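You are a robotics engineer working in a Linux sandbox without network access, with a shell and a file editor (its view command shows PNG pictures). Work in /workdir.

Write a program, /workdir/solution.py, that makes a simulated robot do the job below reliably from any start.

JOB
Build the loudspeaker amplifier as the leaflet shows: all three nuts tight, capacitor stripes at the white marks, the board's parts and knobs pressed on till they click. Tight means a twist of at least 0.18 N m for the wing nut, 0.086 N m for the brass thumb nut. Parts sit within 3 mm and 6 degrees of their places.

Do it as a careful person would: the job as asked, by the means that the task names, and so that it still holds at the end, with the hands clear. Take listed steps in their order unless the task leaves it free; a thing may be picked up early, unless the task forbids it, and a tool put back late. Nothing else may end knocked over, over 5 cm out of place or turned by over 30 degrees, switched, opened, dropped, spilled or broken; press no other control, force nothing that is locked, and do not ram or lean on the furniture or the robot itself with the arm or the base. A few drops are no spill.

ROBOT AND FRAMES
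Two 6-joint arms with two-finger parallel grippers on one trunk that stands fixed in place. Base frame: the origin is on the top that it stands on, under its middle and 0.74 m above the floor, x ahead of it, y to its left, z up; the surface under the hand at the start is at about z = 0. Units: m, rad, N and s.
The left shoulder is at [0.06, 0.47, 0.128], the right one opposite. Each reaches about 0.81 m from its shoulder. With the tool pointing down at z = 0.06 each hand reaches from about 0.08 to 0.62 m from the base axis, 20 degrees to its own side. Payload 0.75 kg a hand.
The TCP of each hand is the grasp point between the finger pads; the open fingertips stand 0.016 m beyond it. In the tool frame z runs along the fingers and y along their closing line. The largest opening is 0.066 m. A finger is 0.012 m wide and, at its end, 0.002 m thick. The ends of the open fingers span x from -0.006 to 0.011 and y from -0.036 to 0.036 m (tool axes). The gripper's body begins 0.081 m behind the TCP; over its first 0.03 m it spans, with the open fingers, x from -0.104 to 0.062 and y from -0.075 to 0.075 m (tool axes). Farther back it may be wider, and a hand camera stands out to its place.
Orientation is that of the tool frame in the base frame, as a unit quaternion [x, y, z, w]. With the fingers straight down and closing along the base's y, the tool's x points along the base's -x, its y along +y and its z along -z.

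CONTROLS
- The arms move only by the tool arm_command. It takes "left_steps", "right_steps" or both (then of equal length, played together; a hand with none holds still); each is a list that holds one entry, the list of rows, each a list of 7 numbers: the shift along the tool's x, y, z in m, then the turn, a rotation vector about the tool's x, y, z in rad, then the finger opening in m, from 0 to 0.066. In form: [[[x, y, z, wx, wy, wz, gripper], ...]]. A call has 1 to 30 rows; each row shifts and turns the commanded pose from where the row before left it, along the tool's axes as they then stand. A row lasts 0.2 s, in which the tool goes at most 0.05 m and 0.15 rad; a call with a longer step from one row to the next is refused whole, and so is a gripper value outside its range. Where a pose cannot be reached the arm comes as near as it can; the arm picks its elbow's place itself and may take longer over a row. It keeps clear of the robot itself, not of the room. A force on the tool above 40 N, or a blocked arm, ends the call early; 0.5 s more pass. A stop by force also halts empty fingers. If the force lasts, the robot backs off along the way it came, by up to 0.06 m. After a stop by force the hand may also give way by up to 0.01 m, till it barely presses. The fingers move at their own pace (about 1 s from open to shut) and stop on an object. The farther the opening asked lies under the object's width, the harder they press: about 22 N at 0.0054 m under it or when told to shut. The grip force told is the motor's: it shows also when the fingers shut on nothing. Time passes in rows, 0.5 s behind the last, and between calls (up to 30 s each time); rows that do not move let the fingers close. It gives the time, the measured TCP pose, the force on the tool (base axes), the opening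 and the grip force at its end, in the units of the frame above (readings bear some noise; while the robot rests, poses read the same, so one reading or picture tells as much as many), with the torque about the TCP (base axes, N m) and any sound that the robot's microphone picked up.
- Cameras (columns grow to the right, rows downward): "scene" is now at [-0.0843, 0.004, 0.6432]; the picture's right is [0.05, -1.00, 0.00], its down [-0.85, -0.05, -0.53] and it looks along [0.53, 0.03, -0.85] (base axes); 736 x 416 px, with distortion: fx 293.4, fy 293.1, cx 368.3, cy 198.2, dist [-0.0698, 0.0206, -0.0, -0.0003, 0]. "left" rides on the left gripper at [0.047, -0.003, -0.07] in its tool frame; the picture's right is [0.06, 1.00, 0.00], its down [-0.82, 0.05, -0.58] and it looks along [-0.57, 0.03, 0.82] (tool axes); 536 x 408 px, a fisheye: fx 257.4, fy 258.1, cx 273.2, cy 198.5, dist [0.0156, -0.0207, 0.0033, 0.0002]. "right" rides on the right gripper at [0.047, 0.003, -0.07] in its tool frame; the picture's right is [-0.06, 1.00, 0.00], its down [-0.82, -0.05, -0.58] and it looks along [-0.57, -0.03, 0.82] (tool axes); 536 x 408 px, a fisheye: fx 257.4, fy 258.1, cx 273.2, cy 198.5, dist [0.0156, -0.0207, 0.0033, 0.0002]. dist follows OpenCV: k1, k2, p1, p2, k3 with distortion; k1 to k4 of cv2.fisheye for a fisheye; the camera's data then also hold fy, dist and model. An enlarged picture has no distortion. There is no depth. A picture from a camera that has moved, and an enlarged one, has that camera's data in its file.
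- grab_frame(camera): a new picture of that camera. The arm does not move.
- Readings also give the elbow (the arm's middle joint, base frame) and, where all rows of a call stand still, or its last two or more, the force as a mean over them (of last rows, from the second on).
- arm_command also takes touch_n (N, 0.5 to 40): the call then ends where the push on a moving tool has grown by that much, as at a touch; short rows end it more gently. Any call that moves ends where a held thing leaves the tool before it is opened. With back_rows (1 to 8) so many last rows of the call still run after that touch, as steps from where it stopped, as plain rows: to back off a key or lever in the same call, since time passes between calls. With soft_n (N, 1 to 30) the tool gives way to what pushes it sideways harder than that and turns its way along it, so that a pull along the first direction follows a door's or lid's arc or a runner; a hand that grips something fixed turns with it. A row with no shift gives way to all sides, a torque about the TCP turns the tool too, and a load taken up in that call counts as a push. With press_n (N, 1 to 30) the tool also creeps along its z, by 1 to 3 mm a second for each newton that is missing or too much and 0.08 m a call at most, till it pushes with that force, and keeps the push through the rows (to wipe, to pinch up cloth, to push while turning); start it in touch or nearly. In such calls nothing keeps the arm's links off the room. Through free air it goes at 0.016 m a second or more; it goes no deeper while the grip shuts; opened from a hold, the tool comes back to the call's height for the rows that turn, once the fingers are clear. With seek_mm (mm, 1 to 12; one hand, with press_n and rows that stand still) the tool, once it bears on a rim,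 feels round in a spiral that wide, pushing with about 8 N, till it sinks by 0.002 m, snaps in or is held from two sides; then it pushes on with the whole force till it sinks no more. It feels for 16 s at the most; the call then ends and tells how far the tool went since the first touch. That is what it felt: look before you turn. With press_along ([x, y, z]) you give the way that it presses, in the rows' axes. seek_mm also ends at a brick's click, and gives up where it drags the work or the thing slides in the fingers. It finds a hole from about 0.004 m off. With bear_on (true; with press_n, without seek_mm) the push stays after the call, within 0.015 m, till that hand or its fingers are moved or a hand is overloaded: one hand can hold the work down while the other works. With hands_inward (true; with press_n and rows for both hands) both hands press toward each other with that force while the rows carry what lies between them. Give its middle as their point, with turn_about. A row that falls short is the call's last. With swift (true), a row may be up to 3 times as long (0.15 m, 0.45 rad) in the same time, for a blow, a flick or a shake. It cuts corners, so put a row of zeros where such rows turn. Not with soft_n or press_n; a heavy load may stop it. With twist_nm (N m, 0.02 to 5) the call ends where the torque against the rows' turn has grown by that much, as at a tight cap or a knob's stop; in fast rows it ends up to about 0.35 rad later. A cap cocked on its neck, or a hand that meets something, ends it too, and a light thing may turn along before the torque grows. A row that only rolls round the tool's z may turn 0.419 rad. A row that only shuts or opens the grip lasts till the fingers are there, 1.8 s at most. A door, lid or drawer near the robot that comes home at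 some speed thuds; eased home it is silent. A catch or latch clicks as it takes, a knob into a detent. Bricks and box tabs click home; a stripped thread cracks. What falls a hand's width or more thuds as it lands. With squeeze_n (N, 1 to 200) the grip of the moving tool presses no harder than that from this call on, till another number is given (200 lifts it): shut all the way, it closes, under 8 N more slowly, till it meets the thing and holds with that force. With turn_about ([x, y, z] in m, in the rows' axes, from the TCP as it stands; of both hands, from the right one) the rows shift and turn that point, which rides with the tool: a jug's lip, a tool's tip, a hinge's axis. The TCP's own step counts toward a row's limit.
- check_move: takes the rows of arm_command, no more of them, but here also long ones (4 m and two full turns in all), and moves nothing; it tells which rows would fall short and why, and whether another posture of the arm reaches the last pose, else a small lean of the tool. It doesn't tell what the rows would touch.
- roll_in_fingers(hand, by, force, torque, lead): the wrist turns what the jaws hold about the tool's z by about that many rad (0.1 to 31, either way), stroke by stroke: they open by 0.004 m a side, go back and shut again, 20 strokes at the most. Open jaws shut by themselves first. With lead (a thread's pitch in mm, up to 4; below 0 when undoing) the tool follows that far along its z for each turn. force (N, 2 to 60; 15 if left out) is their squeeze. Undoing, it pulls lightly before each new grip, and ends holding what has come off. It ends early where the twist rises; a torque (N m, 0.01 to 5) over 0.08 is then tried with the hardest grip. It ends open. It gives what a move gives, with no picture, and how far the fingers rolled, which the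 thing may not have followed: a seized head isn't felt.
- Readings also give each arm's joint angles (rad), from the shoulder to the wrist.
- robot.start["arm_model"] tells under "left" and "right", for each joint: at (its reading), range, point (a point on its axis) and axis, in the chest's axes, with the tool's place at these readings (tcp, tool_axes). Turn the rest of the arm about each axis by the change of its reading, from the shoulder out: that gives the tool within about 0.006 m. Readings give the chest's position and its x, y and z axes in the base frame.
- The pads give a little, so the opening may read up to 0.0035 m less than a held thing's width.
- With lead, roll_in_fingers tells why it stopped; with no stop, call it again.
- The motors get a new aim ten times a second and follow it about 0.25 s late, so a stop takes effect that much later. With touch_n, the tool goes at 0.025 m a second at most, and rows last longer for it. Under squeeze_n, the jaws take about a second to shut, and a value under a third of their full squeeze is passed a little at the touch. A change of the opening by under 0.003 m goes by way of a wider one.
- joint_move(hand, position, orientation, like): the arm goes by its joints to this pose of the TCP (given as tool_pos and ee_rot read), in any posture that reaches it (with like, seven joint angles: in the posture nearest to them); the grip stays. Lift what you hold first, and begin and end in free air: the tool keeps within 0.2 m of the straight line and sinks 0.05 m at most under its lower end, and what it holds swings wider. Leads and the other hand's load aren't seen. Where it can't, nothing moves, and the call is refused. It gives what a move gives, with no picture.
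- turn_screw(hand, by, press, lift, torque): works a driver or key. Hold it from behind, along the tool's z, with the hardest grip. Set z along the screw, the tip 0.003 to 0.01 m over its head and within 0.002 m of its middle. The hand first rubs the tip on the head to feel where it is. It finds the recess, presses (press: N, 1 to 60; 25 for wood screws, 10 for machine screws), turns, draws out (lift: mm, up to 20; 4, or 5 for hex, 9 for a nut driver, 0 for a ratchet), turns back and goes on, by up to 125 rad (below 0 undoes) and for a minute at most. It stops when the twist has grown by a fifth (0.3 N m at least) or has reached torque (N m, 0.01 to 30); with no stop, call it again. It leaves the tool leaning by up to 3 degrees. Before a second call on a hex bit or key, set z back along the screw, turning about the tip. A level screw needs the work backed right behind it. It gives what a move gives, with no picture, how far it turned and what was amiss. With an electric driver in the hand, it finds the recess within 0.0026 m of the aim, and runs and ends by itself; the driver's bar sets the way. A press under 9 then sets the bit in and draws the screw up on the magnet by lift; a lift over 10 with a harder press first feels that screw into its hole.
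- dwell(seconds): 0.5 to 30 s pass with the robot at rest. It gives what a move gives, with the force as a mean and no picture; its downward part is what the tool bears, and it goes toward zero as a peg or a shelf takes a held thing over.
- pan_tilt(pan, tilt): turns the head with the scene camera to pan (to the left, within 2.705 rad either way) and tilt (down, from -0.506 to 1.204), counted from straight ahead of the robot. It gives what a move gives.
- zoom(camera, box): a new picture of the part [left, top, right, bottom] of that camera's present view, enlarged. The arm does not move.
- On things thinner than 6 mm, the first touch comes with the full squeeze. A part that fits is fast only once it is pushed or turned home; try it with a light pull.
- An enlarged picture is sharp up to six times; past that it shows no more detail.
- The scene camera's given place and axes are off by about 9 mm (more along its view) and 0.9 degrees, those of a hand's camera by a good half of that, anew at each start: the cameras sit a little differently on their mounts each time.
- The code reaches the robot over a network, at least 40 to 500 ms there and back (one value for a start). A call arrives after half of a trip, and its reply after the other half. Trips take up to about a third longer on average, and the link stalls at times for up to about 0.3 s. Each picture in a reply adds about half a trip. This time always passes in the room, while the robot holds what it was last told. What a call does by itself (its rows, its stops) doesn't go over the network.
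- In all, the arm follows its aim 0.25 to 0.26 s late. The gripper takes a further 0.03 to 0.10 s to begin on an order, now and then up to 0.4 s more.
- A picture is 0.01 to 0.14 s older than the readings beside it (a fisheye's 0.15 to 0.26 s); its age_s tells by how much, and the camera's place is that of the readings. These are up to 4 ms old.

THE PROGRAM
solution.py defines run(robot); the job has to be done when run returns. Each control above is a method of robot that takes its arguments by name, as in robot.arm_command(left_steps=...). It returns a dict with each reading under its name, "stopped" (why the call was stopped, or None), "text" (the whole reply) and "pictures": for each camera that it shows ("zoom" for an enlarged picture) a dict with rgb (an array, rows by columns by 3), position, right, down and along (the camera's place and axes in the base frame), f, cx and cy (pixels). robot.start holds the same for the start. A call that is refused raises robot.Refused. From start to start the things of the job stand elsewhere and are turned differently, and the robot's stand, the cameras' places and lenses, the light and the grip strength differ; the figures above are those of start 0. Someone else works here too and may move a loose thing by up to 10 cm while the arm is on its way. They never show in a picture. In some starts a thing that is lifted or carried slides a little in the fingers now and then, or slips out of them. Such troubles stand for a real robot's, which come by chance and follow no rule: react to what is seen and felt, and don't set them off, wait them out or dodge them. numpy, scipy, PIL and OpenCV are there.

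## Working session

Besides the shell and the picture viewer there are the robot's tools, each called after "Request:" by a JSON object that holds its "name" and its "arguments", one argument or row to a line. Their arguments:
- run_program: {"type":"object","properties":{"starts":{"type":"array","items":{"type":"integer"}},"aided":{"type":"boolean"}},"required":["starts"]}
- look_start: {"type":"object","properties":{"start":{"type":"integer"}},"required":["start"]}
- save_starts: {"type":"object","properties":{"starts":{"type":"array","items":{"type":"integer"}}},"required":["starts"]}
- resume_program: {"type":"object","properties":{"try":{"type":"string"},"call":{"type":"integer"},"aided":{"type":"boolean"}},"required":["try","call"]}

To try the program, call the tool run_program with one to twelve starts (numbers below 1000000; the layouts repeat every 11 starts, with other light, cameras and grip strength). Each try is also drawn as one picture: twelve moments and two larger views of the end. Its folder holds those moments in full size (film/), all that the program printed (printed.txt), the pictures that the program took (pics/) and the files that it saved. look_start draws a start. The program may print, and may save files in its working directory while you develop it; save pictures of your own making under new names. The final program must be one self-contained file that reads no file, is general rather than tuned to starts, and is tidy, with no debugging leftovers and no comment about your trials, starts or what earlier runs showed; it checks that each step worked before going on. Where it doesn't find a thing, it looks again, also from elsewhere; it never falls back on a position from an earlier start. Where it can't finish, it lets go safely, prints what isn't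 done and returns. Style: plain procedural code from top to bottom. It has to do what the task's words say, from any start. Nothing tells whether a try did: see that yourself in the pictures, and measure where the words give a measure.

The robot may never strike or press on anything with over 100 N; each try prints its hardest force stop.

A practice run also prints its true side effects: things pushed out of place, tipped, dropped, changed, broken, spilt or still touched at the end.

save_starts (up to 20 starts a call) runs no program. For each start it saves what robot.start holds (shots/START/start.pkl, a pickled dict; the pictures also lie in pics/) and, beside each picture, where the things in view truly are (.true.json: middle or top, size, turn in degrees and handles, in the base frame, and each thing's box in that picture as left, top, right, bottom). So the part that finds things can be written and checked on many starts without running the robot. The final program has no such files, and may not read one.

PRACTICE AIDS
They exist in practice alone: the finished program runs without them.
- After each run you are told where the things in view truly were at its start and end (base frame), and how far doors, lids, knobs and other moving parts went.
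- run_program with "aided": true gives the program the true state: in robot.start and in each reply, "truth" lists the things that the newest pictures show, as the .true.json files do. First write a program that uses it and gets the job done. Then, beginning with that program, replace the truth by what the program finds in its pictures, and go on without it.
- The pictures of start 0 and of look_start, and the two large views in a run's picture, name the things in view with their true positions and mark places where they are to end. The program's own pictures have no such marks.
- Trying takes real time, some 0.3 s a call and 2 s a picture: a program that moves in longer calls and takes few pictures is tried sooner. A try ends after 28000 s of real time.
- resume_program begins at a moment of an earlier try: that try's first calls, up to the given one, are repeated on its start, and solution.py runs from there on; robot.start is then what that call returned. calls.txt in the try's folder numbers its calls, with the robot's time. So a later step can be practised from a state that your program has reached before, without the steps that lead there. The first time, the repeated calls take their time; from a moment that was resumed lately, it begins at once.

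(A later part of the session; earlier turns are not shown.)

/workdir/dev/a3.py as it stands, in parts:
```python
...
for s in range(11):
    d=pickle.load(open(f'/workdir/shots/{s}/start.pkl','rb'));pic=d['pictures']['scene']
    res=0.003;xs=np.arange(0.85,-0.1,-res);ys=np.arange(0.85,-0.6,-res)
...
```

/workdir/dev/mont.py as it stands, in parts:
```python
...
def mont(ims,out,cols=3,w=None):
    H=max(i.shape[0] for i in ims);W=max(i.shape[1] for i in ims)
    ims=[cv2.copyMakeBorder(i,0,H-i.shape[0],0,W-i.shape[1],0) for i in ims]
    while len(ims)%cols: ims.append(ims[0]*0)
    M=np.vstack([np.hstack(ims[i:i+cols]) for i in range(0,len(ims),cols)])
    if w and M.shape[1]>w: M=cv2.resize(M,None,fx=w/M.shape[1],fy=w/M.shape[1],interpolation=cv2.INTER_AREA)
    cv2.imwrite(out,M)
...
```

View /workdir/pics/a.png

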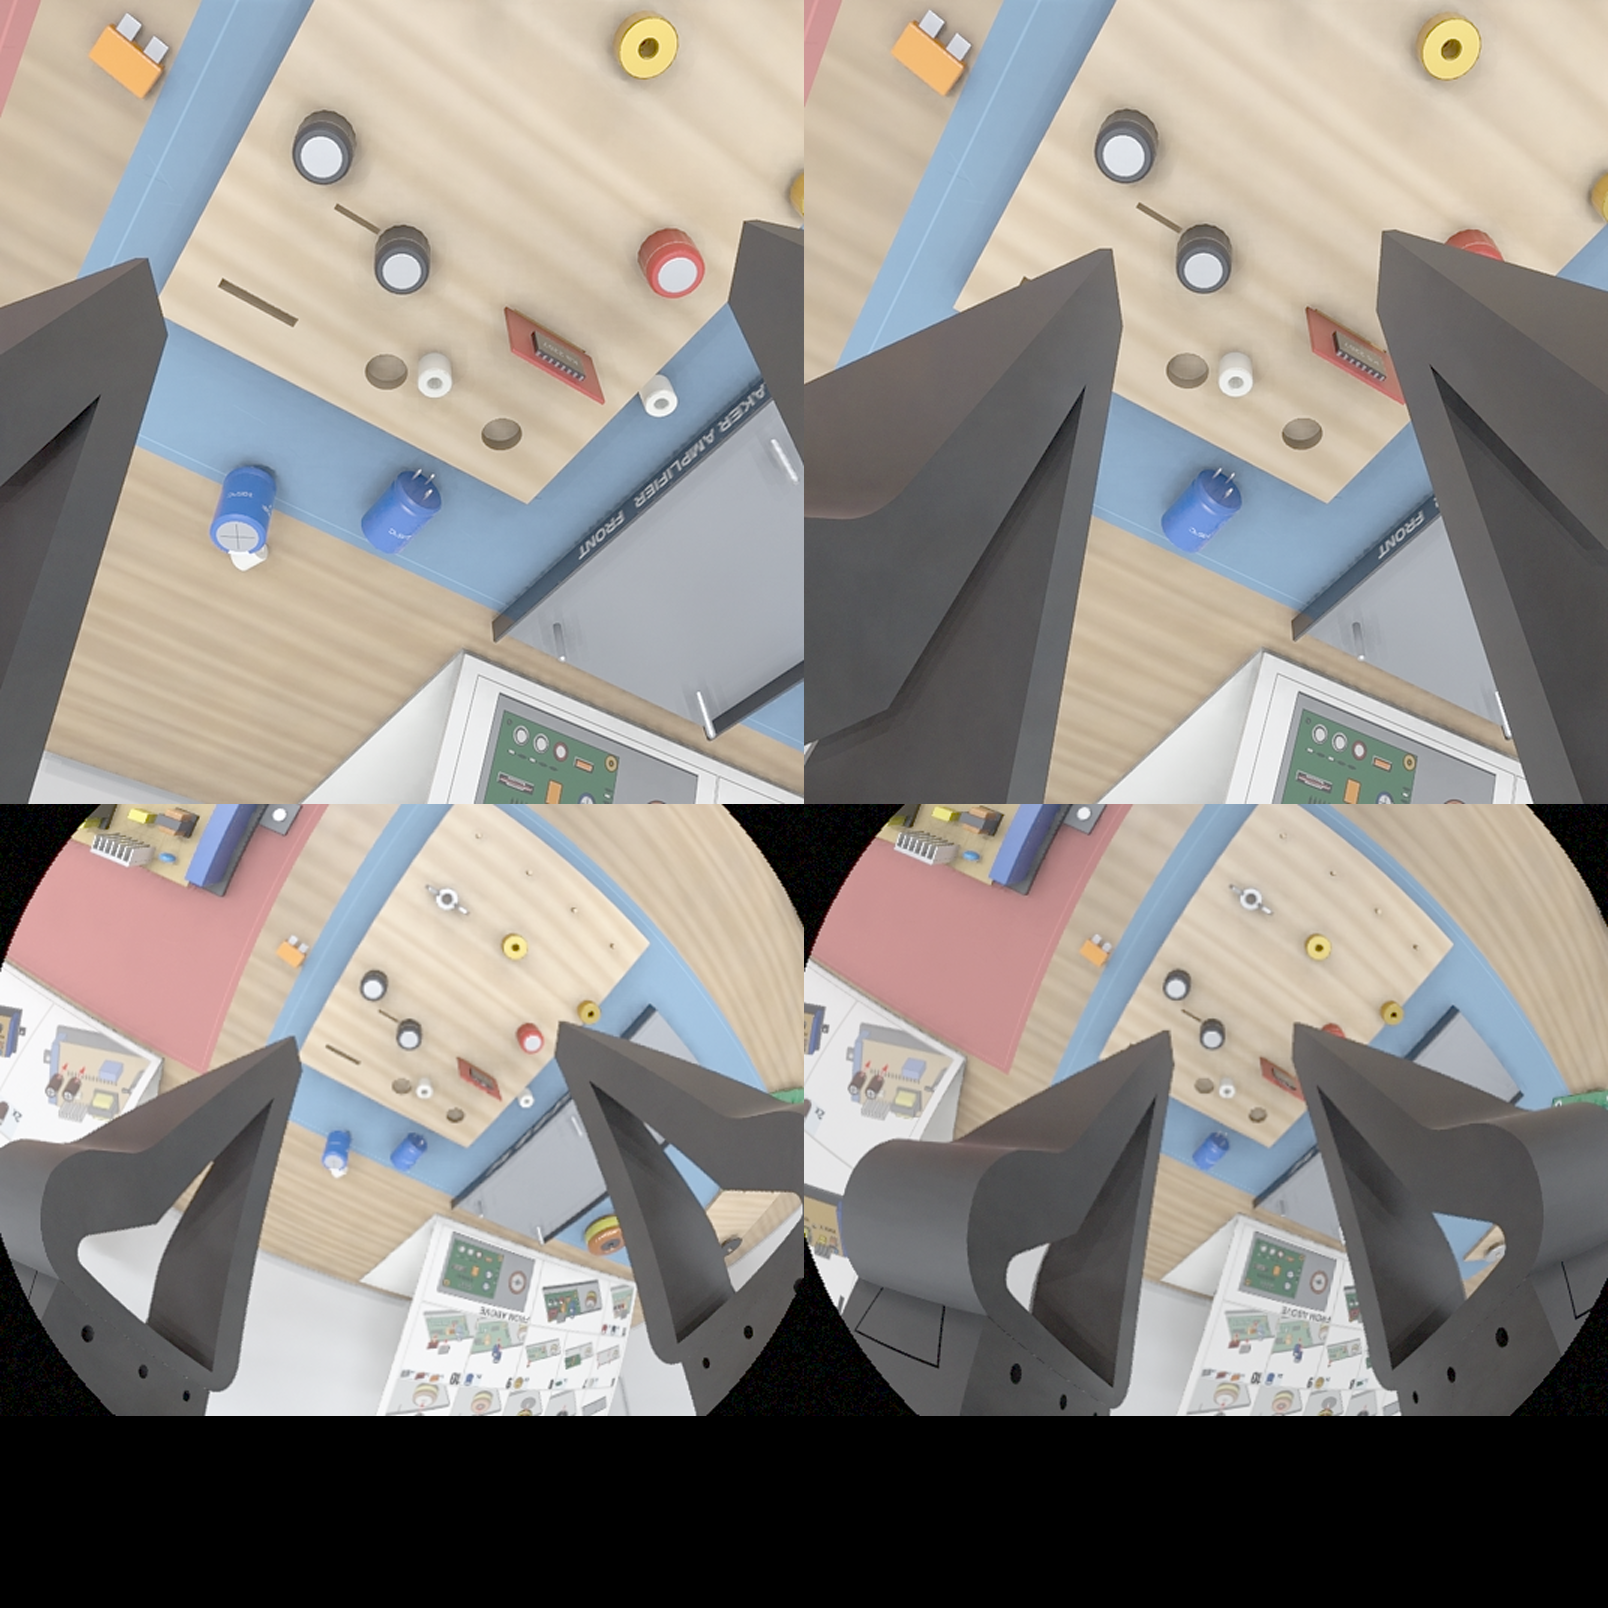

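```bash
cd /workdir && ls -la . dev runs && cat dev/base.py
```

```text
.:
total 52
drwxr-xr-x  8 agent agent 4096 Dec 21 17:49 .
drwxr-xr-x 22 root  root  4096 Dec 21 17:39 ..
drwxr-xr-x  2 agent agent 4096 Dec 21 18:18 __pycache__
drwxr-xr-x  2 agent agent 4096 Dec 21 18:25 dev
-rwxr-xr-x  1 agent agent   81 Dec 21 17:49 mk.sh
drwxr-xr-x  2 agent agent 4096 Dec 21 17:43 pics
drwxr-xr-x 12 agent agent 4096 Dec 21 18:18 runs
drwxr-xr-x 13 agent agent 4096 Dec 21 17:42 shots
-rw-r--r--  1 agent agent  477 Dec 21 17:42 show_truth.py
-rw-r--r--  1 agent agent 5844 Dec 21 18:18 solution.py
drwxr-xr-x  3 agent agent 4096 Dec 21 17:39 start0

dev:
total 564
drwxr-xr-x 2 agent agent   4096 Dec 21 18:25 .
drwxr-xr-x 8 agent agent   4096 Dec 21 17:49 ..
-rw-r--r-- 1 agent agent    741 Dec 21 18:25 a10.py
-rw-r--r-- 1 agent agent    283 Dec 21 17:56 a2.py
-rw-r--r-- 1 agent agent    865 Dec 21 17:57 a3.py
-rw-r--r-- 1 agent agent   1048 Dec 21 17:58 a4.py
-rw-r--r-- 1 agent agent    960 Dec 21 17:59 a5.py
-rw-r--r-- 1 agent agent   1610 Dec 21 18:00 a6.py
-rw-r--r-- 1 agent agent   1645 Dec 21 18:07 a7.py
-rw-r--r-- 1 agent agent    748 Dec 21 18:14 a8.py
-rw-r--r-- 1 agent agent    575 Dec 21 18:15 a9.py
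-rw-r--r-- 1 agent agent   4076 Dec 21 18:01 base.py
-rw-r--r-- 1 agent agent   2521 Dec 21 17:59 boardpnp.py
-rw-r--r-- 1 agent agent 426331 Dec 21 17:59 boardref.pkl
-rw-r--r-- 1 agent agent  17575 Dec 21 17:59 cal10.pkl
-rw-r--r-- 1 agent agent  11544 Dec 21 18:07 cal_1.pkl
-rw-r--r-- 1 agent agent  12670 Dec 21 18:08 cal_10.pkl
-rw-r--r-- 1 agent agent  12670 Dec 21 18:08 cal_21.pkl
-rw-r--r-- 1 agent agent   1437 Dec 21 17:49 e2.py
-rw-r--r-- 1 agent agent   1411 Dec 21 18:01 e3.py
-rw-r--r-- 1 agent agent    770 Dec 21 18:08 e4.py
-rw-r--r-- 1 agent agent    335 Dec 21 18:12 e5.py
-rw-r--r-- 1 agent agent   1768 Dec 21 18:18 e6.py
-rw-r--r-- 1 agent agent    586 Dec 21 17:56 mont.py
-rw-r--r-- 1 agent agent    447 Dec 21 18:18 pk.py

runs:
total 48
drwxr-xr-x 12 agent agent 4096 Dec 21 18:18 .
drwxr-xr-x  8 agent agent 4096 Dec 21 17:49 ..
drwxr-xr-x  4 agent agent 4096 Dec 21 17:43 002_start9
drwxr-xr-x  4 agent agent 4096 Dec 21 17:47 003_start0
drwxr-xr-x  4 agent agent 4096 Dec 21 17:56 004_start10
drwxr-xr-x  4 agent agent 4096 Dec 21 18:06 005_start1
drwxr-xr-x  4 agent agent 4096 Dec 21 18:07 005_start10
drwxr-xr-x  4 agent agent 4096 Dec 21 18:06 005_start21
drwxr-xr-x  4 agent agent 4096 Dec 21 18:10 006_start10
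drwxr-xr-x  4 agent agent 4096 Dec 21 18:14 007_start10
drwxr-xr-x  4 agent agent 4096 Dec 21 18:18 008_start0
drwxr-xr-x  4 agent agent 4096 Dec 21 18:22 009_start0
import numpy as np, cv2, time, pickle
from scipy.spatial.transform import Rotation as Ro
np.set_printoptions(precision=4,suppress=True,linewidth=170)
SH={'left':np.array([0.06,0.47,0.128]),'right':np.array([0.06,-0.47,0.128])}
L1=np.hypot(0.0595,0.3);A1=np.arctan2(0.0595,0.3)
def Rz(a): c,s=np.cos(a),np.sin(a);return np.array([[c,-s,0],[s,c,0],[0,0,1.]])
def Ry(a): c,s=np.cos(a),np.sin(a);return np.array([[c,0,s],[0,1.,0],[-s,0,c]])
def Rx(a): c,s=np.cos(a),np.sin(a);return np.array([[1.,0,0],[0,c,-s],[0,s,c]])
def TT(R=None,p=(0,0,0)):
    T=np.eye(4)
    if R is not None: T[:3,:3]=R
    T[:3,3]=p;return T
inv=np.linalg.inv
def rv(R): return Ro.from_matrix(R[:3,:3]).as_rotvec()
def rm(v): return Ro.from_rotvec(v).as_matrix()
def chain(h,q):
    R1=Rz(q[0]);R2=R1@Ry(q[1]);R3=R2@Ry(q[2]);R4=R3@Rz(q[3]);R5=R4@Ry(q[4]);R6=R5@Rz(q[5])
    e=SH[h]+R2@[0.0595,0,0.3];w=e+0.3*R3[:,2];p=w+0.2*R6[:,2]
    return TT(R6,p),[SH[h],SH[h],e,w,w,w],[R1[:,2],R2[:,1],R3[:,1],R4[:,2],R5[:,1],R6[:,2]]
def fk(h,q): return chain(h,q)[0]
def jac(h,q):
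    T,P,A=chain(h,q)
    return np.array([np.r_[np.cross(a,T[:3,3]-p),a] for p,a in zip(P,A)]).T
def ik(h,T):
    w=T[:3,3]-0.2*T[:3,2]-SH[h];q1=np.arctan2(w[1],w[0]);r=np.hypot(w[0],w[1]);d=np.hypot(r,w[2])
    c=(d*d-L1*L1-0.09)/(2*L1*0.3)
    if abs(c)>1: return None
    g=np.arccos(c);q2=np.arctan2(r,w[2])-np.arctan2(0.3*np.sin(g),L1+0.3*np.cos(g))-A1;q3=g+A1
    M=(Rz(q1)@Ry(q2+q3)).T@T[:3,:3]
    return np.array([q1,q2,q3,np.arctan2(M[1,2],M[0,2]),np.arccos(np.clip(M[2,2],-1,1)),np.arctan2(M[2,1],-M[2,0])])
def pose(r,h): return TT(Ro.from_quat(r[h+'_ee_rot']).as_matrix(),r[h+'_tool_pos'])
def down(p,yaw=0,tilt=0,roll=0): return TT(Rz(yaw)@Ry(np.pi)@Ry(tilt)@Rx(roll),p)
def camT(pic): return TT(np.array([pic['right'],pic['down'],pic['along']]).T,pic['position'])
S={}
def init(robot):
    S.update(robot=robot,r=robot.start,log=[],npic=0)
    for h in SH: S[h]=dict(C=pose(robot.start,h),w=0.066)
def rec(kind,r,**k):
    e={a:b for a,b in r.items() if a not in('pictures',)};e.update(kind=kind,C={h:S[h]['C'].copy() for h in SH},**k)
    e['pics']=r.get('pictures')
    S['log'].append(e)
def save(): pickle.dump(S['log'],open('log.pkl','wb'))
def send(h,Ts,hold=1,**k):
    C=S[h]['C'];rows=[]
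    for T in Ts:
        D=inv(C)@T;rows.append([*map(float,D[:3,3]),*map(float,rv(D)),S[h]['w']]);C=T
    rows+=[[0,0,0,0,0,0,S[h]['w']]]*hold
    for i in range(0,len(rows),30):
        r=S['robot'].arm_command(**{h+'_steps':[rows[i:i+30]]},**k)
        if r['stopped']: C=pose(r,h);print('STOP',r['stopped'][:100]);break
    S[h]['C']=C;S['r']=r;rec('move',r,hand=h,Ts=Ts,hold=hold);return r
def line(h,T,step=0.04,rstep=0.14,hold=1,**k):
    C=S[h]['C'];v=rv(C[:3,:3].T@T[:3,:3]);d=T[:3,3]-C[:3,3]
    n=max(1,int(np.ceil(max(np.linalg.norm(d)/step,np.linalg.norm(v)/rstep))))
    return send(h,[TT(C[:3,:3]@rm(v*i/n),C[:3,3]+d*i/n) for i in range(1,n+1)],hold,**k)
def jmove(h,T,hold=1):
    a=ik(h,S[h]['C']);b=ik(h,T);n=1
    while True:
        Ts=[fk(h,a+(b-a)*i/n) for i in range(n+1)]
        if all(np.linalg.norm(x[:3,3]-y[:3,3])<0.045 and np.linalg.norm(rv(inv(x)@y))<0.145 for x,y in zip(Ts,Ts[1:])): break
        n+=1
    return send(h,Ts[1:],hold)
def grab(c,tag=''):
    r=S['robot'].grab_frame(camera=c);rec('pic',r,cam=c,tag=tag,read=S['r']);return r['pictures'][c]
def zoom(c,box,tag=''):
    r=S['robot'].zoom(camera=c,box=[float(b) for b in box]);rec('pic',r,cam=c,tag=tag,read=S['r']);return r['pictures']['zoom']
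def project(pic,P,T=None):
    T=camT(pic) if T is None else T
    X=(np.atleast_2d(P)-T[:3,3])@T[:3,:3];x=X[:,:2]/X[:,2:]
    m=pic.get('model');k=pic.get('dist')
    if m=='fisheye':
        r=np.hypot(X[:,0],X[:,1])+1e-12;t=np.arctan2(r,X[:,2]);x=X[:,:2]*(t*(1+k[0]*t**2+k[1]*t**4+k[2]*t**6+k[3]*t**8)/r)[:,None]
    elif m=='radial':
        r2=(x**2).sum(1)[:,None];x=x*(1+k[0]*r2+k[1]*r2**2+k[4]*r2**3)
    return x*[pic['f'],pic.get('fy',pic['f'])]+[pic['cx'],pic['cy']]
def truth(name,r=None):
    return [t for t in (r or S['robot'].start)['truth'] if name in t['name']]
```

```bash
cd /workdir && cat dev/e6.py dev/pk.py dev/mont.py dev/a6.py show_truth.py; ls shots/0 shots/0/pics; python3 show_truth.py 0; ls start0/pics
```

```text
def run(robot):
    init(robot)
    line('left',down([0.33,0.35,0.2],-0.4))
    def view(h,p,tag,tilt,d=0.135,half=0.03,dyaw=0):
        p=np.array(p);v=p[:2]-SH[h][:2]
        R=down([0,0,0],np.arctan2(v[1],v[0])+dyaw,tilt)[:3,:3]
        cam=p-R@np.array([-0.574,0,0.819])*d;T=TT(R,cam-R@[0.047,0,-0.07])
        if ik(h,TT(None,[0,0,0.06])@T) is None: print('no',tag);return
        C=S[h]['C'].copy();C[2,3]=max(C[2,3],0.1);line(h,C,hold=0)
        U=T.copy();U[2,3]=max(U[2,3],0.1);jmove(h,U,hold=0);line(h,T,hold=2,step=0.02)
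        w=257*half/d;zoom(h,[273-w,198-w,273+w,198+w],tag)
    P={'capl':[0.465,-0.152,0.011],'capu':[0.493,-0.21,0.018],'card':[0.365,-0.156,0.025],'knob':[0.32,-0.143,0.022],'nut':[0.275,-0.195,0.021],'wing':[0.275,-0.247,0.023],'spacer':[0.398,-0.182,0.02],'fuse':[0.361,-0.316,0.003],'sink':[0.163,-0.329,0.007]}
    jmove('right',down([0.3,-0.25,0.2],0.7))
    for w in (0.066,0.03,0.012,0.0):
        S['right']['w']=w;send('right',[],hold=6);grab('right','f%g'%w);zoom('right',[273-110,198-110,273+110,198+110],'fz%g'%w)
    S['right']['w']=0.066
    sc=robot.start['pictures']['scene']
    u,v=project(sc,[0.3,-0.25,0.27])[0];zoom('scene',[u-100,v-70,u+100,v+70],'grip')
    for k,p in P.items():
        if k!='sink': view('right',p,k+'0',0.5 if k not in('capl','capu') else 0.15,0.14,0.038)
        view('right',p,k+'1',-0.35,0.14,0.038)
    view('right',P['sink'],'sink0',0.0,0.14,0.04,1.5)
    jmove('right',down([0.3,-0.35,0.2],0.5))
    for k,p,hf in(('bolt',[0.285,0,0.03],0.045),('stud',[0.36,0.043,0.015],0.03),('trafo',[0.454,0.132,0.015],0.05),('disc',[0.412,0.34,0.022],0.04),('pad',[0.374,0.428,0.022],0.045),('relay',[0.224,0.225,0.03],0.08)):
        view('left',p,k,-0.3 if k!='trafo' else 0,0.15,hf)
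    save()
import sys,glob,pickle,cv2;sys.path.insert(0,'/workdir/dev');from mont import mont
L=pickle.load(open(sorted(glob.glob('/workdir/runs/%s*/log.pkl'%sys.argv[1]))[-1],'rb'))
P={e['tag']:list(e['pics'].values())[0] for e in L if e['kind']=='pic'}
ims=[]
for t in sys.argv[4:]:
    if t in P: im=P[t]['rgb'][:,:,::-1].copy();cv2.putText(im,t,(5,20),0,0.7,(0,255,255),2);ims.append(im)
mont(ims,'/workdir/pics/a.png',int(sys.argv[2]),int(sys.argv[3]))
import sys,cv2,numpy as np
def mont(ims,out,cols=3,w=None):
    H=max(i.shape[0] for i in ims);W=max(i.shape[1] for i in ims)
    ims=[cv2.copyMakeBorder(i,0,H-i.shape[0],0,W-i.shape[1],0) for i in ims]
    while len(ims)%cols: ims.append(ims[0]*0)
    M=np.vstack([np.hstack(ims[i:i+cols]) for i in range(0,len(ims),cols)])
    if w and M.shape[1]>w: M=cv2.resize(M,None,fx=w/M.shape[1],fy=w/M.shape[1],interpolation=cv2.INTER_AREA)
    cv2.imwrite(out,M)
if __name__=='__main__':
    mont([cv2.imread(f) for f in sys.argv[3:]],'/workdir/pics/a.png',int(sys.argv[1]),int(sys.argv[2]))
exec(open('/workdir/dev/base.py').read())
from scipy.optimize import least_squares
D=[d for d in pickle.load(open('/workdir/dev/cal10.pkl','rb')) if d[4]>=9]
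h='left'
X=np.mean([inv(d[2])@d[1] for d in D],0);print(X, np.std([(inv(d[2])@d[1])[:3,3] for d in D],0)*1000)
def grav(h,q):
    T,P,A=chain(h,q);w=P[3];e=P[2];s=P[0]
    M=[(1,0.79,s+0.7*(e-s)),(2,0.32,e+0.35*(w-e)),(3,0.41,e+0.85*(w-e)),(4,0.115,w+0.047*T[:3,2]),(5,0.42+0.1,(T@[-0.034,0,-0.105,1])[:3]),(5,0.18,(T@[0,0,-0.05,1])[:3])]
    return np.array([sum(np.cross(c-P[i],[0,0,-9.81*m])@A[i] for j,m,c in M if j>=i) for i in range(6)])
G=[grav(h,d[3]) for d in D]
print(np.min(G,0),np.max(G,0))
def fit(use):
    def f(x):
        r=[]
        for (W,Cr,T,q,n),g in zip(D,G):
            dq=x[12:18]*use[0]+x[18:24]*g*use[1]+x[24:30]*np.tanh(g/0.02)*use[2]
            E=inv(TT(rm(x[3:6]),x[:3]+[0.234,0.313,0.02])@TT(None,[-.234,-.313,-.02])@W)@fk(h,q+dq)@inv(T)@Cr@TT(rm(x[9:12]),x[6:9])
            r+=[*E[:3,3]*1000/0.3,*np.degrees(rv(E))/0.1]
        return np.r_[r,x[:3]/0.0005,x[3:5]/0.0002,x[5]/0.005,x[6:9]/0.005,x[9:12]/0.01,x[12:30]/0.03]
    o=least_squares(f,np.zeros(30));r=o.fun[:len(D)*6].reshape(-1,6)*([.3]*3+[.1]*3)
    sd=np.sqrt(np.diag(inv(o.jac.T@o.jac)))
    print(use,'rms',r.std(0).round(2));x=o.x
    print(' board',x[:3]*1000,np.degrees(x[3:6]).round(2),'cam',(x[6:9]*1000).round(2),np.degrees(x[9:12]).round(2))
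    for n,i in(('off',12),('comp',18),('play',24)): print(' ',n,np.degrees(x[i:i+6]).round(2),'+-',np.degrees(sd[i:i+6]).round(2))
    return r
fit([1,0,0]);fit([1,1,0]);r=fit([1,1,1]);print(r.round(2))
import json,sys,glob
for s in sys.argv[1:]:
    seen={}
    for c in ['scene','left','right']:
        for t in json.load(open(f'shots/{s}/pics/000_{c}.true.json'))['things']:
            seen[(t['name'],tuple(t['centre']))]=t
    print('---',s)
    for k in sorted(seen):
        t=seen[k]; print('  %-24s'%t['name'],t['centre'],t['size'],t['yaw'],t['tilt'],t['foot_top_z'],{a:b for a,b in t.items() if a not in('name','centre','size','yaw','tilt','foot_top_z','box')} or '')
shots/0:
pics
start.pkl

shots/0/pics:
000_left.json
000_left.png
000_left.true.json
000_right.json
000_right.png
000_right.true.json
000_scene.json
000_scene.png
000_scene.true.json
--- 0
  amplifier chassis        [0.375, -0.003, 0.028] [0.27, 0.14, 0.055] -1.0 0 [0.0, 0.055] 
  black heat sink          [0.163, -0.329, 0.007] [0.036, 0.014, 0.036] -100.0 90 [0.0, 0.014] 
  blue filter capacitor    [0.465, -0.152, 0.011] [0.022, 0.022, 0.036] 89.0 90 [-0.002, 0.024] 
  blue filter capacitor    [0.493, -0.21, 0.018] [0.022, 0.022, 0.036] -150.0 0 [0.0, 0.036] 
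  brass thumb nut          [0.275, -0.195, 0.021] [0.016, 0.016, 0.013] -90.0 0 [0.014, 0.027] 
  brass thumb nut          [0.278, -0.121, 0.021] [0.016, 0.016, 0.013] -94.0 0 [0.014, 0.027] 
  clamp disc               [0.412, 0.34, 0.022] [0.044, 0.044, 0.003] -67.0 0 [0.02, 0.023] 
  green amplifier board    [0.224, 0.225, 0.024] [0.15, 0.11, 0.022] -133.0 9 [0.0, 0.049] 
  red tone card            [0.365, -0.156, 0.025] [0.038, 0.006, 0.034] -90.0 0 [0.008, 0.042] 
  ring transformer         [0.454, 0.132, 0.015] [0.058, 0.058, 0.03] 179.0 0 [0.0, 0.03] 
  rubber pad               [0.374, 0.428, 0.022] [0.056, 0.056, 0.003] -67.0 0 [0.02, 0.023] 
  white spacer             [0.367, -0.101, 0.006] [0.012, 0.012, 0.012] 85.0 0 [0.0, 0.012] 
  white spacer             [0.391, 0.108, 0.006] [0.012, 0.012, 0.012] -73.0 0 [0.0, 0.012] 
  white spacer             [0.398, -0.182, 0.02] [0.012, 0.012, 0.012] -150.0 0 [0.014, 0.026] 
  white spacer             [0.53, -0.193, 0.006] [0.012, 0.012, 0.012] 69.0 90 [-0.002, 0.013] 
  wing nut                 [0.275, -0.247, 0.023] [0.032, 0.014, 0.017] -90.0 0 [0.014, 0.031] 
000_left.json
000_left.png
000_right.json
000_right.png
000_scene.json
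000_scene.png
```

View /workdir/start0/pics/000_scene.png

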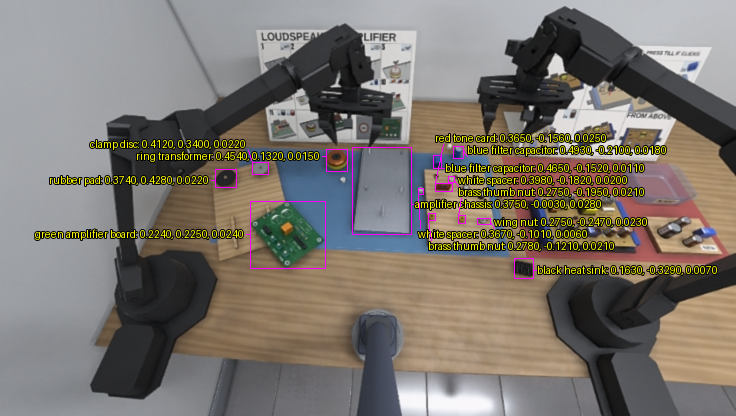

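```bash
cd /workdir && cat > dev/tab.py <<'E'
import json,numpy as np
for s in range(11):
    seen={}
    for c in ['scene','left','right']:
        for t in json.load(open(f'shots/{s}/pics/000_{c}.true.json'))['things']:
            seen[(t['name'],tuple(t['centre']))]=t
    o=[]
    for k in sorted(seen):
        t=seen[k];c=t['centre'];rl=np.hypot(c[0]-.06,c[1]-.47);rr=np.hypot(c[0]-.06,c[1]+.47)
        o.append('%s(%d,%d,%d y%d%s %s%s)'%(t['name'].split()[-1][:5],c[0]*1e3,c[1]*1e3,t['foot_top_z'][0]*1e3,t['yaw'],' t%d'%t['tilt'] if t['tilt'] else '','L' if rl<.585 else '','R' if rr<.585 else ''))
    print(s,' '.join(o))
E
python3 dev/tab.py; python3 - <<'E'
import sys;sys.path.insert(0,'/workdir/dev')
from mont import *
import pickle
ims=[]
for s in range(11):
    st=pickle.load(open(f'/workdir/shots/{s}/start.pkl','rb'))
    im=st['pictures']['scene']['rgb'][90:330,130:620,::-1].copy()
    cv2.putText(im,str(s),(5,20),0,0.7,(0,255,255),2);ims.append(im)
mont(ims,'/workdir/pics/a.png',3,1500)
E
```

```text
0 chass(375,-3,0 y-1 LR) sink(163,-329,0 y-100 t90 R) capac(465,-152,-2 y89 t90 R) capac(493,-210,0 y-150 R) nut(275,-195,14 y-90 R) nut(278,-121,14 y-94 R) disc(412,340,20 y-67 L) board(224,225,0 y-133 t9 L) card(365,-156,8 y-90 R) trans(454,132,0 y179 L) pad(374,428,20 y-67 L) space(367,-101,0 y85 R) space(391,108,0 y-73 L) space(398,-182,14 y-150 R) space(530,-193,-2 y69 t90 R) nut(275,-247,14 y-90 R)
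1 chass(202,58,0 y-90 LR) sink(71,-240,0 y126 t90 R) capac(368,-37,0 y150 R) capac(427,-194,8 y-92 R) nut(85,0,0 y147 LR) nut(292,-190,14 y-92 R) disc(422,286,20 y-102 L) board(263,370,18 y-102 L) card(383,-153,8 y-92 R) trans(343,262,8 y-5 L) pad(442,380,20 y-102 L) space(140,-149,0 y107 R) space(149,-179,0 y82 R) space(374,51,0 y-20 L) space(401,-352,0 y174 R) nut(250,-236,14 y-67 R)
2 chass(301,-2,0 y1 LR) sink(351,-329,0 y72 t90 R) capac(466,-220,0 y-43 R) capac(475,-65,0 y-94 R) nut(239,-129,14 y30 R) nut(258,-190,14 y-88 R) disc(319,210,20 y-101 L) board(35,245,0 y42 t7 L) card(346,-147,8 y-88 R) trans(552,369,0 y33 L) pad(336,305,20 y-101 L) space(158,-213,0 y-32 R) space(188,-331,0 y179 R) space(428,-161,-3 y-103 t90 R) space(476,131,0 y47 L) nut(263,-263,14 y69 R)
3 chass(305,57,0 y-85 LR) sink(123,-144,0 y105 t90 R) capac(410,-195,8 y-90 R) capac(410,-143,8 y-90 R) nut(93,-46,0 y-11 LR) nut(275,-184,14 y-22 R) disc(443,262,20 y-90 L) board(226,304,0 y-107 t15 L) card(365,-156,8 y-90 R) trans(585,399,0 y93 L) pad(443,358,20 y-90 L) space(181,-47,0 y84 LR) space(421,-31,0 y-16 R) space(469,25,0 y-175 ) space(514,-327,0 y-118 R) nut(180,-274,0 y-180 R)
4 chass(291,113,0 y-3 L) sink(116,-69,0 y68 t90 LR) capac(469,-90,0 y163 R) capac(475,-12,0 y-6 ) nut(231,-95,14 y-81 t5 R) nut(285,-165,14 y-23 R) disc(393,268,20 y-88 L) board(106,276,0 y4 t7 L) card(365,-106,8 y-90 R) trans(321,313,8 y-88 L) pad(389,364,20 y-88 L) space(73,78,0 y83 LR) space(204,-7,0 y-67 LR) space(328,-273,0 y37 R) space(529,-141,0 y31 R) nut(303,-205,14 y117 R)
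5 chass(289,29,0 y176 LR) sink(416,-300,0 y166 t90 R) capac(400,-139,8 y-92 R) capac(488,-58,0 y-70 ) nut(263,-186,14 y-92 R) nut(265,-134,14 y-92 R) disc(443,260,20 y-90 L) board(198,218,0 y53 t8 L) card(354,-151,8 y-92 R) trans(562,359,0 y-58 L) pad(443,356,20 y-90 L) space(32,-102,0 y-148 LR) space(128,-299,0 y126 R) space(341,-191,14 y120 R) space(411,-193,14 y-44 R) nut(251,-286,0 y64 R)
6 chass(259,22,0 y3 LR) sink(448,-30,0 y-141 t90 ) capac(461,-119,0 y13 R) capac(486,-166,0 y-34 R) nut(232,-125,14 y-172 R) nut(275,-195,14 y-90 R) disc(409,245,20 y-94 L) board(199,269,8 y179 t11 L) card(365,-156,8 y-90 R) trans(332,361,8 y167 L) pad(416,341,20 y-94 L) space(127,-80,0 y-127 LR) space(145,180,0 y132 L) space(160,-88,0 y-107 LR) space(190,-249,-2 y-79 t90 R) nut(249,-302,0 y-42 R)
7 chass(275,55,0 y-90 LR) sink(85,-170,0 y-3 t90 R) capac(432,-82,-2 y-3 t90 R) capac(462,-194,-4 y89 t90 R) nut(125,-71,0 y-115 LR) nut(241,-187,14 y163 R) disc(390,326,20 y-70 L) board(198,290,18 y-87 L) card(365,-156,8 y-90 R) trans(438,80,0 y155 L) pad(357,417,20 y-70 L) space(321,-196,14 y130 R) space(475,-263,0 y145 R) space(475,-1,0 y-112 ) space(549,-235,0 y-129 R) nut(243,-297,0 y77 R)
8 chass(280,80,0 y178 L) sink(117,-198,0 y-116 t90 R) capac(458,-54,0 y13 R) capac(474,-195,-2 y91 t90 R) nut(228,-169,14 y85 t5 R) nut(275,-195,14 y-90 R) disc(437,239,20 y-92 L) board(161,309,0 y52 t8 L) card(365,-156,8 y-90 R) trans(409,480,0 y148 L) pad(440,335,20 y-92 L) space(64,-244,0 y103 R) space(207,-306,0 y-156 R) space(326,-233,14 y19 R) space(396,-141,14 y-76 R) nut(275,-247,14 y-90 R)
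9 chass(288,147,0 y-91 L) sink(446,210,0 y-158 t90 L) capac(410,-95,8 y-90 R) capac(410,-43,8 y-90 R) nut(165,-99,0 y66 LR) nut(234,-70,14 y-47 t5 LR) disc(429,424,20 y-82 L) board(251,449,18 y-82 L) card(365,-56,8 y-90 R) trans(608,489,0 y-31 L) pad(416,519,20 y-82 L) space(58,66,0 y73 LR) space(119,-170,0 y27 R) space(188,187,0 y55 L) space(215,-36,14 y89 LR) nut(236,-243,0 y-150 R)
10 chass(298,57,0 y-74 LR) sink(144,-63,0 y-6 t90 LR) capac(410,-195,8 y-90 R) capac(410,-143,8 y-90 R) nut(80,-10,0 y-119 LR) nut(212,-164,14 y-61 R) disc(432,291,20 y-88 L) board(234,313,18 y13 L) card(365,-156,8 y-90 R) trans(561,357,0 y85 L) pad(429,387,20 y-88 L) space(300,-310,0 y63 R) space(469,66,0 y12 L) space(478,-87,0 y-156 R) space(500,-270,0 y140 R) nut(190,-297,0 y127 R)
```

View /workdir/pics/a.png

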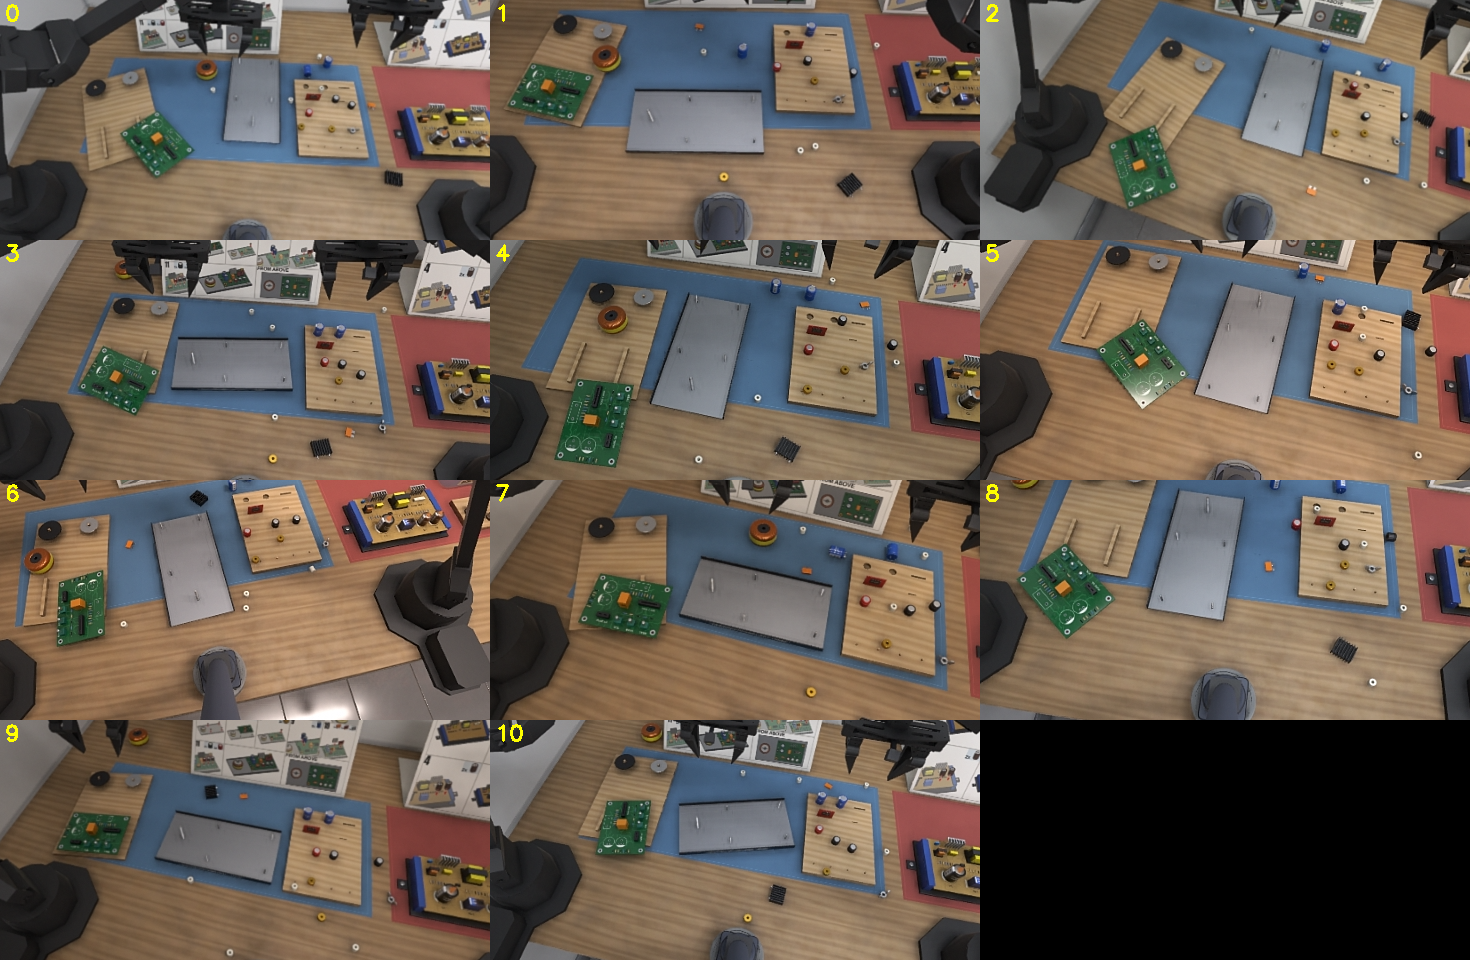

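```bash
cd /workdir && python3 dev/pk.py 009 4 1800 capl0 capl1 capu0 capu1 card0 card1 knob0 knob1 nut0 nut1 wing0 wing1
```

```text
(no output)
```

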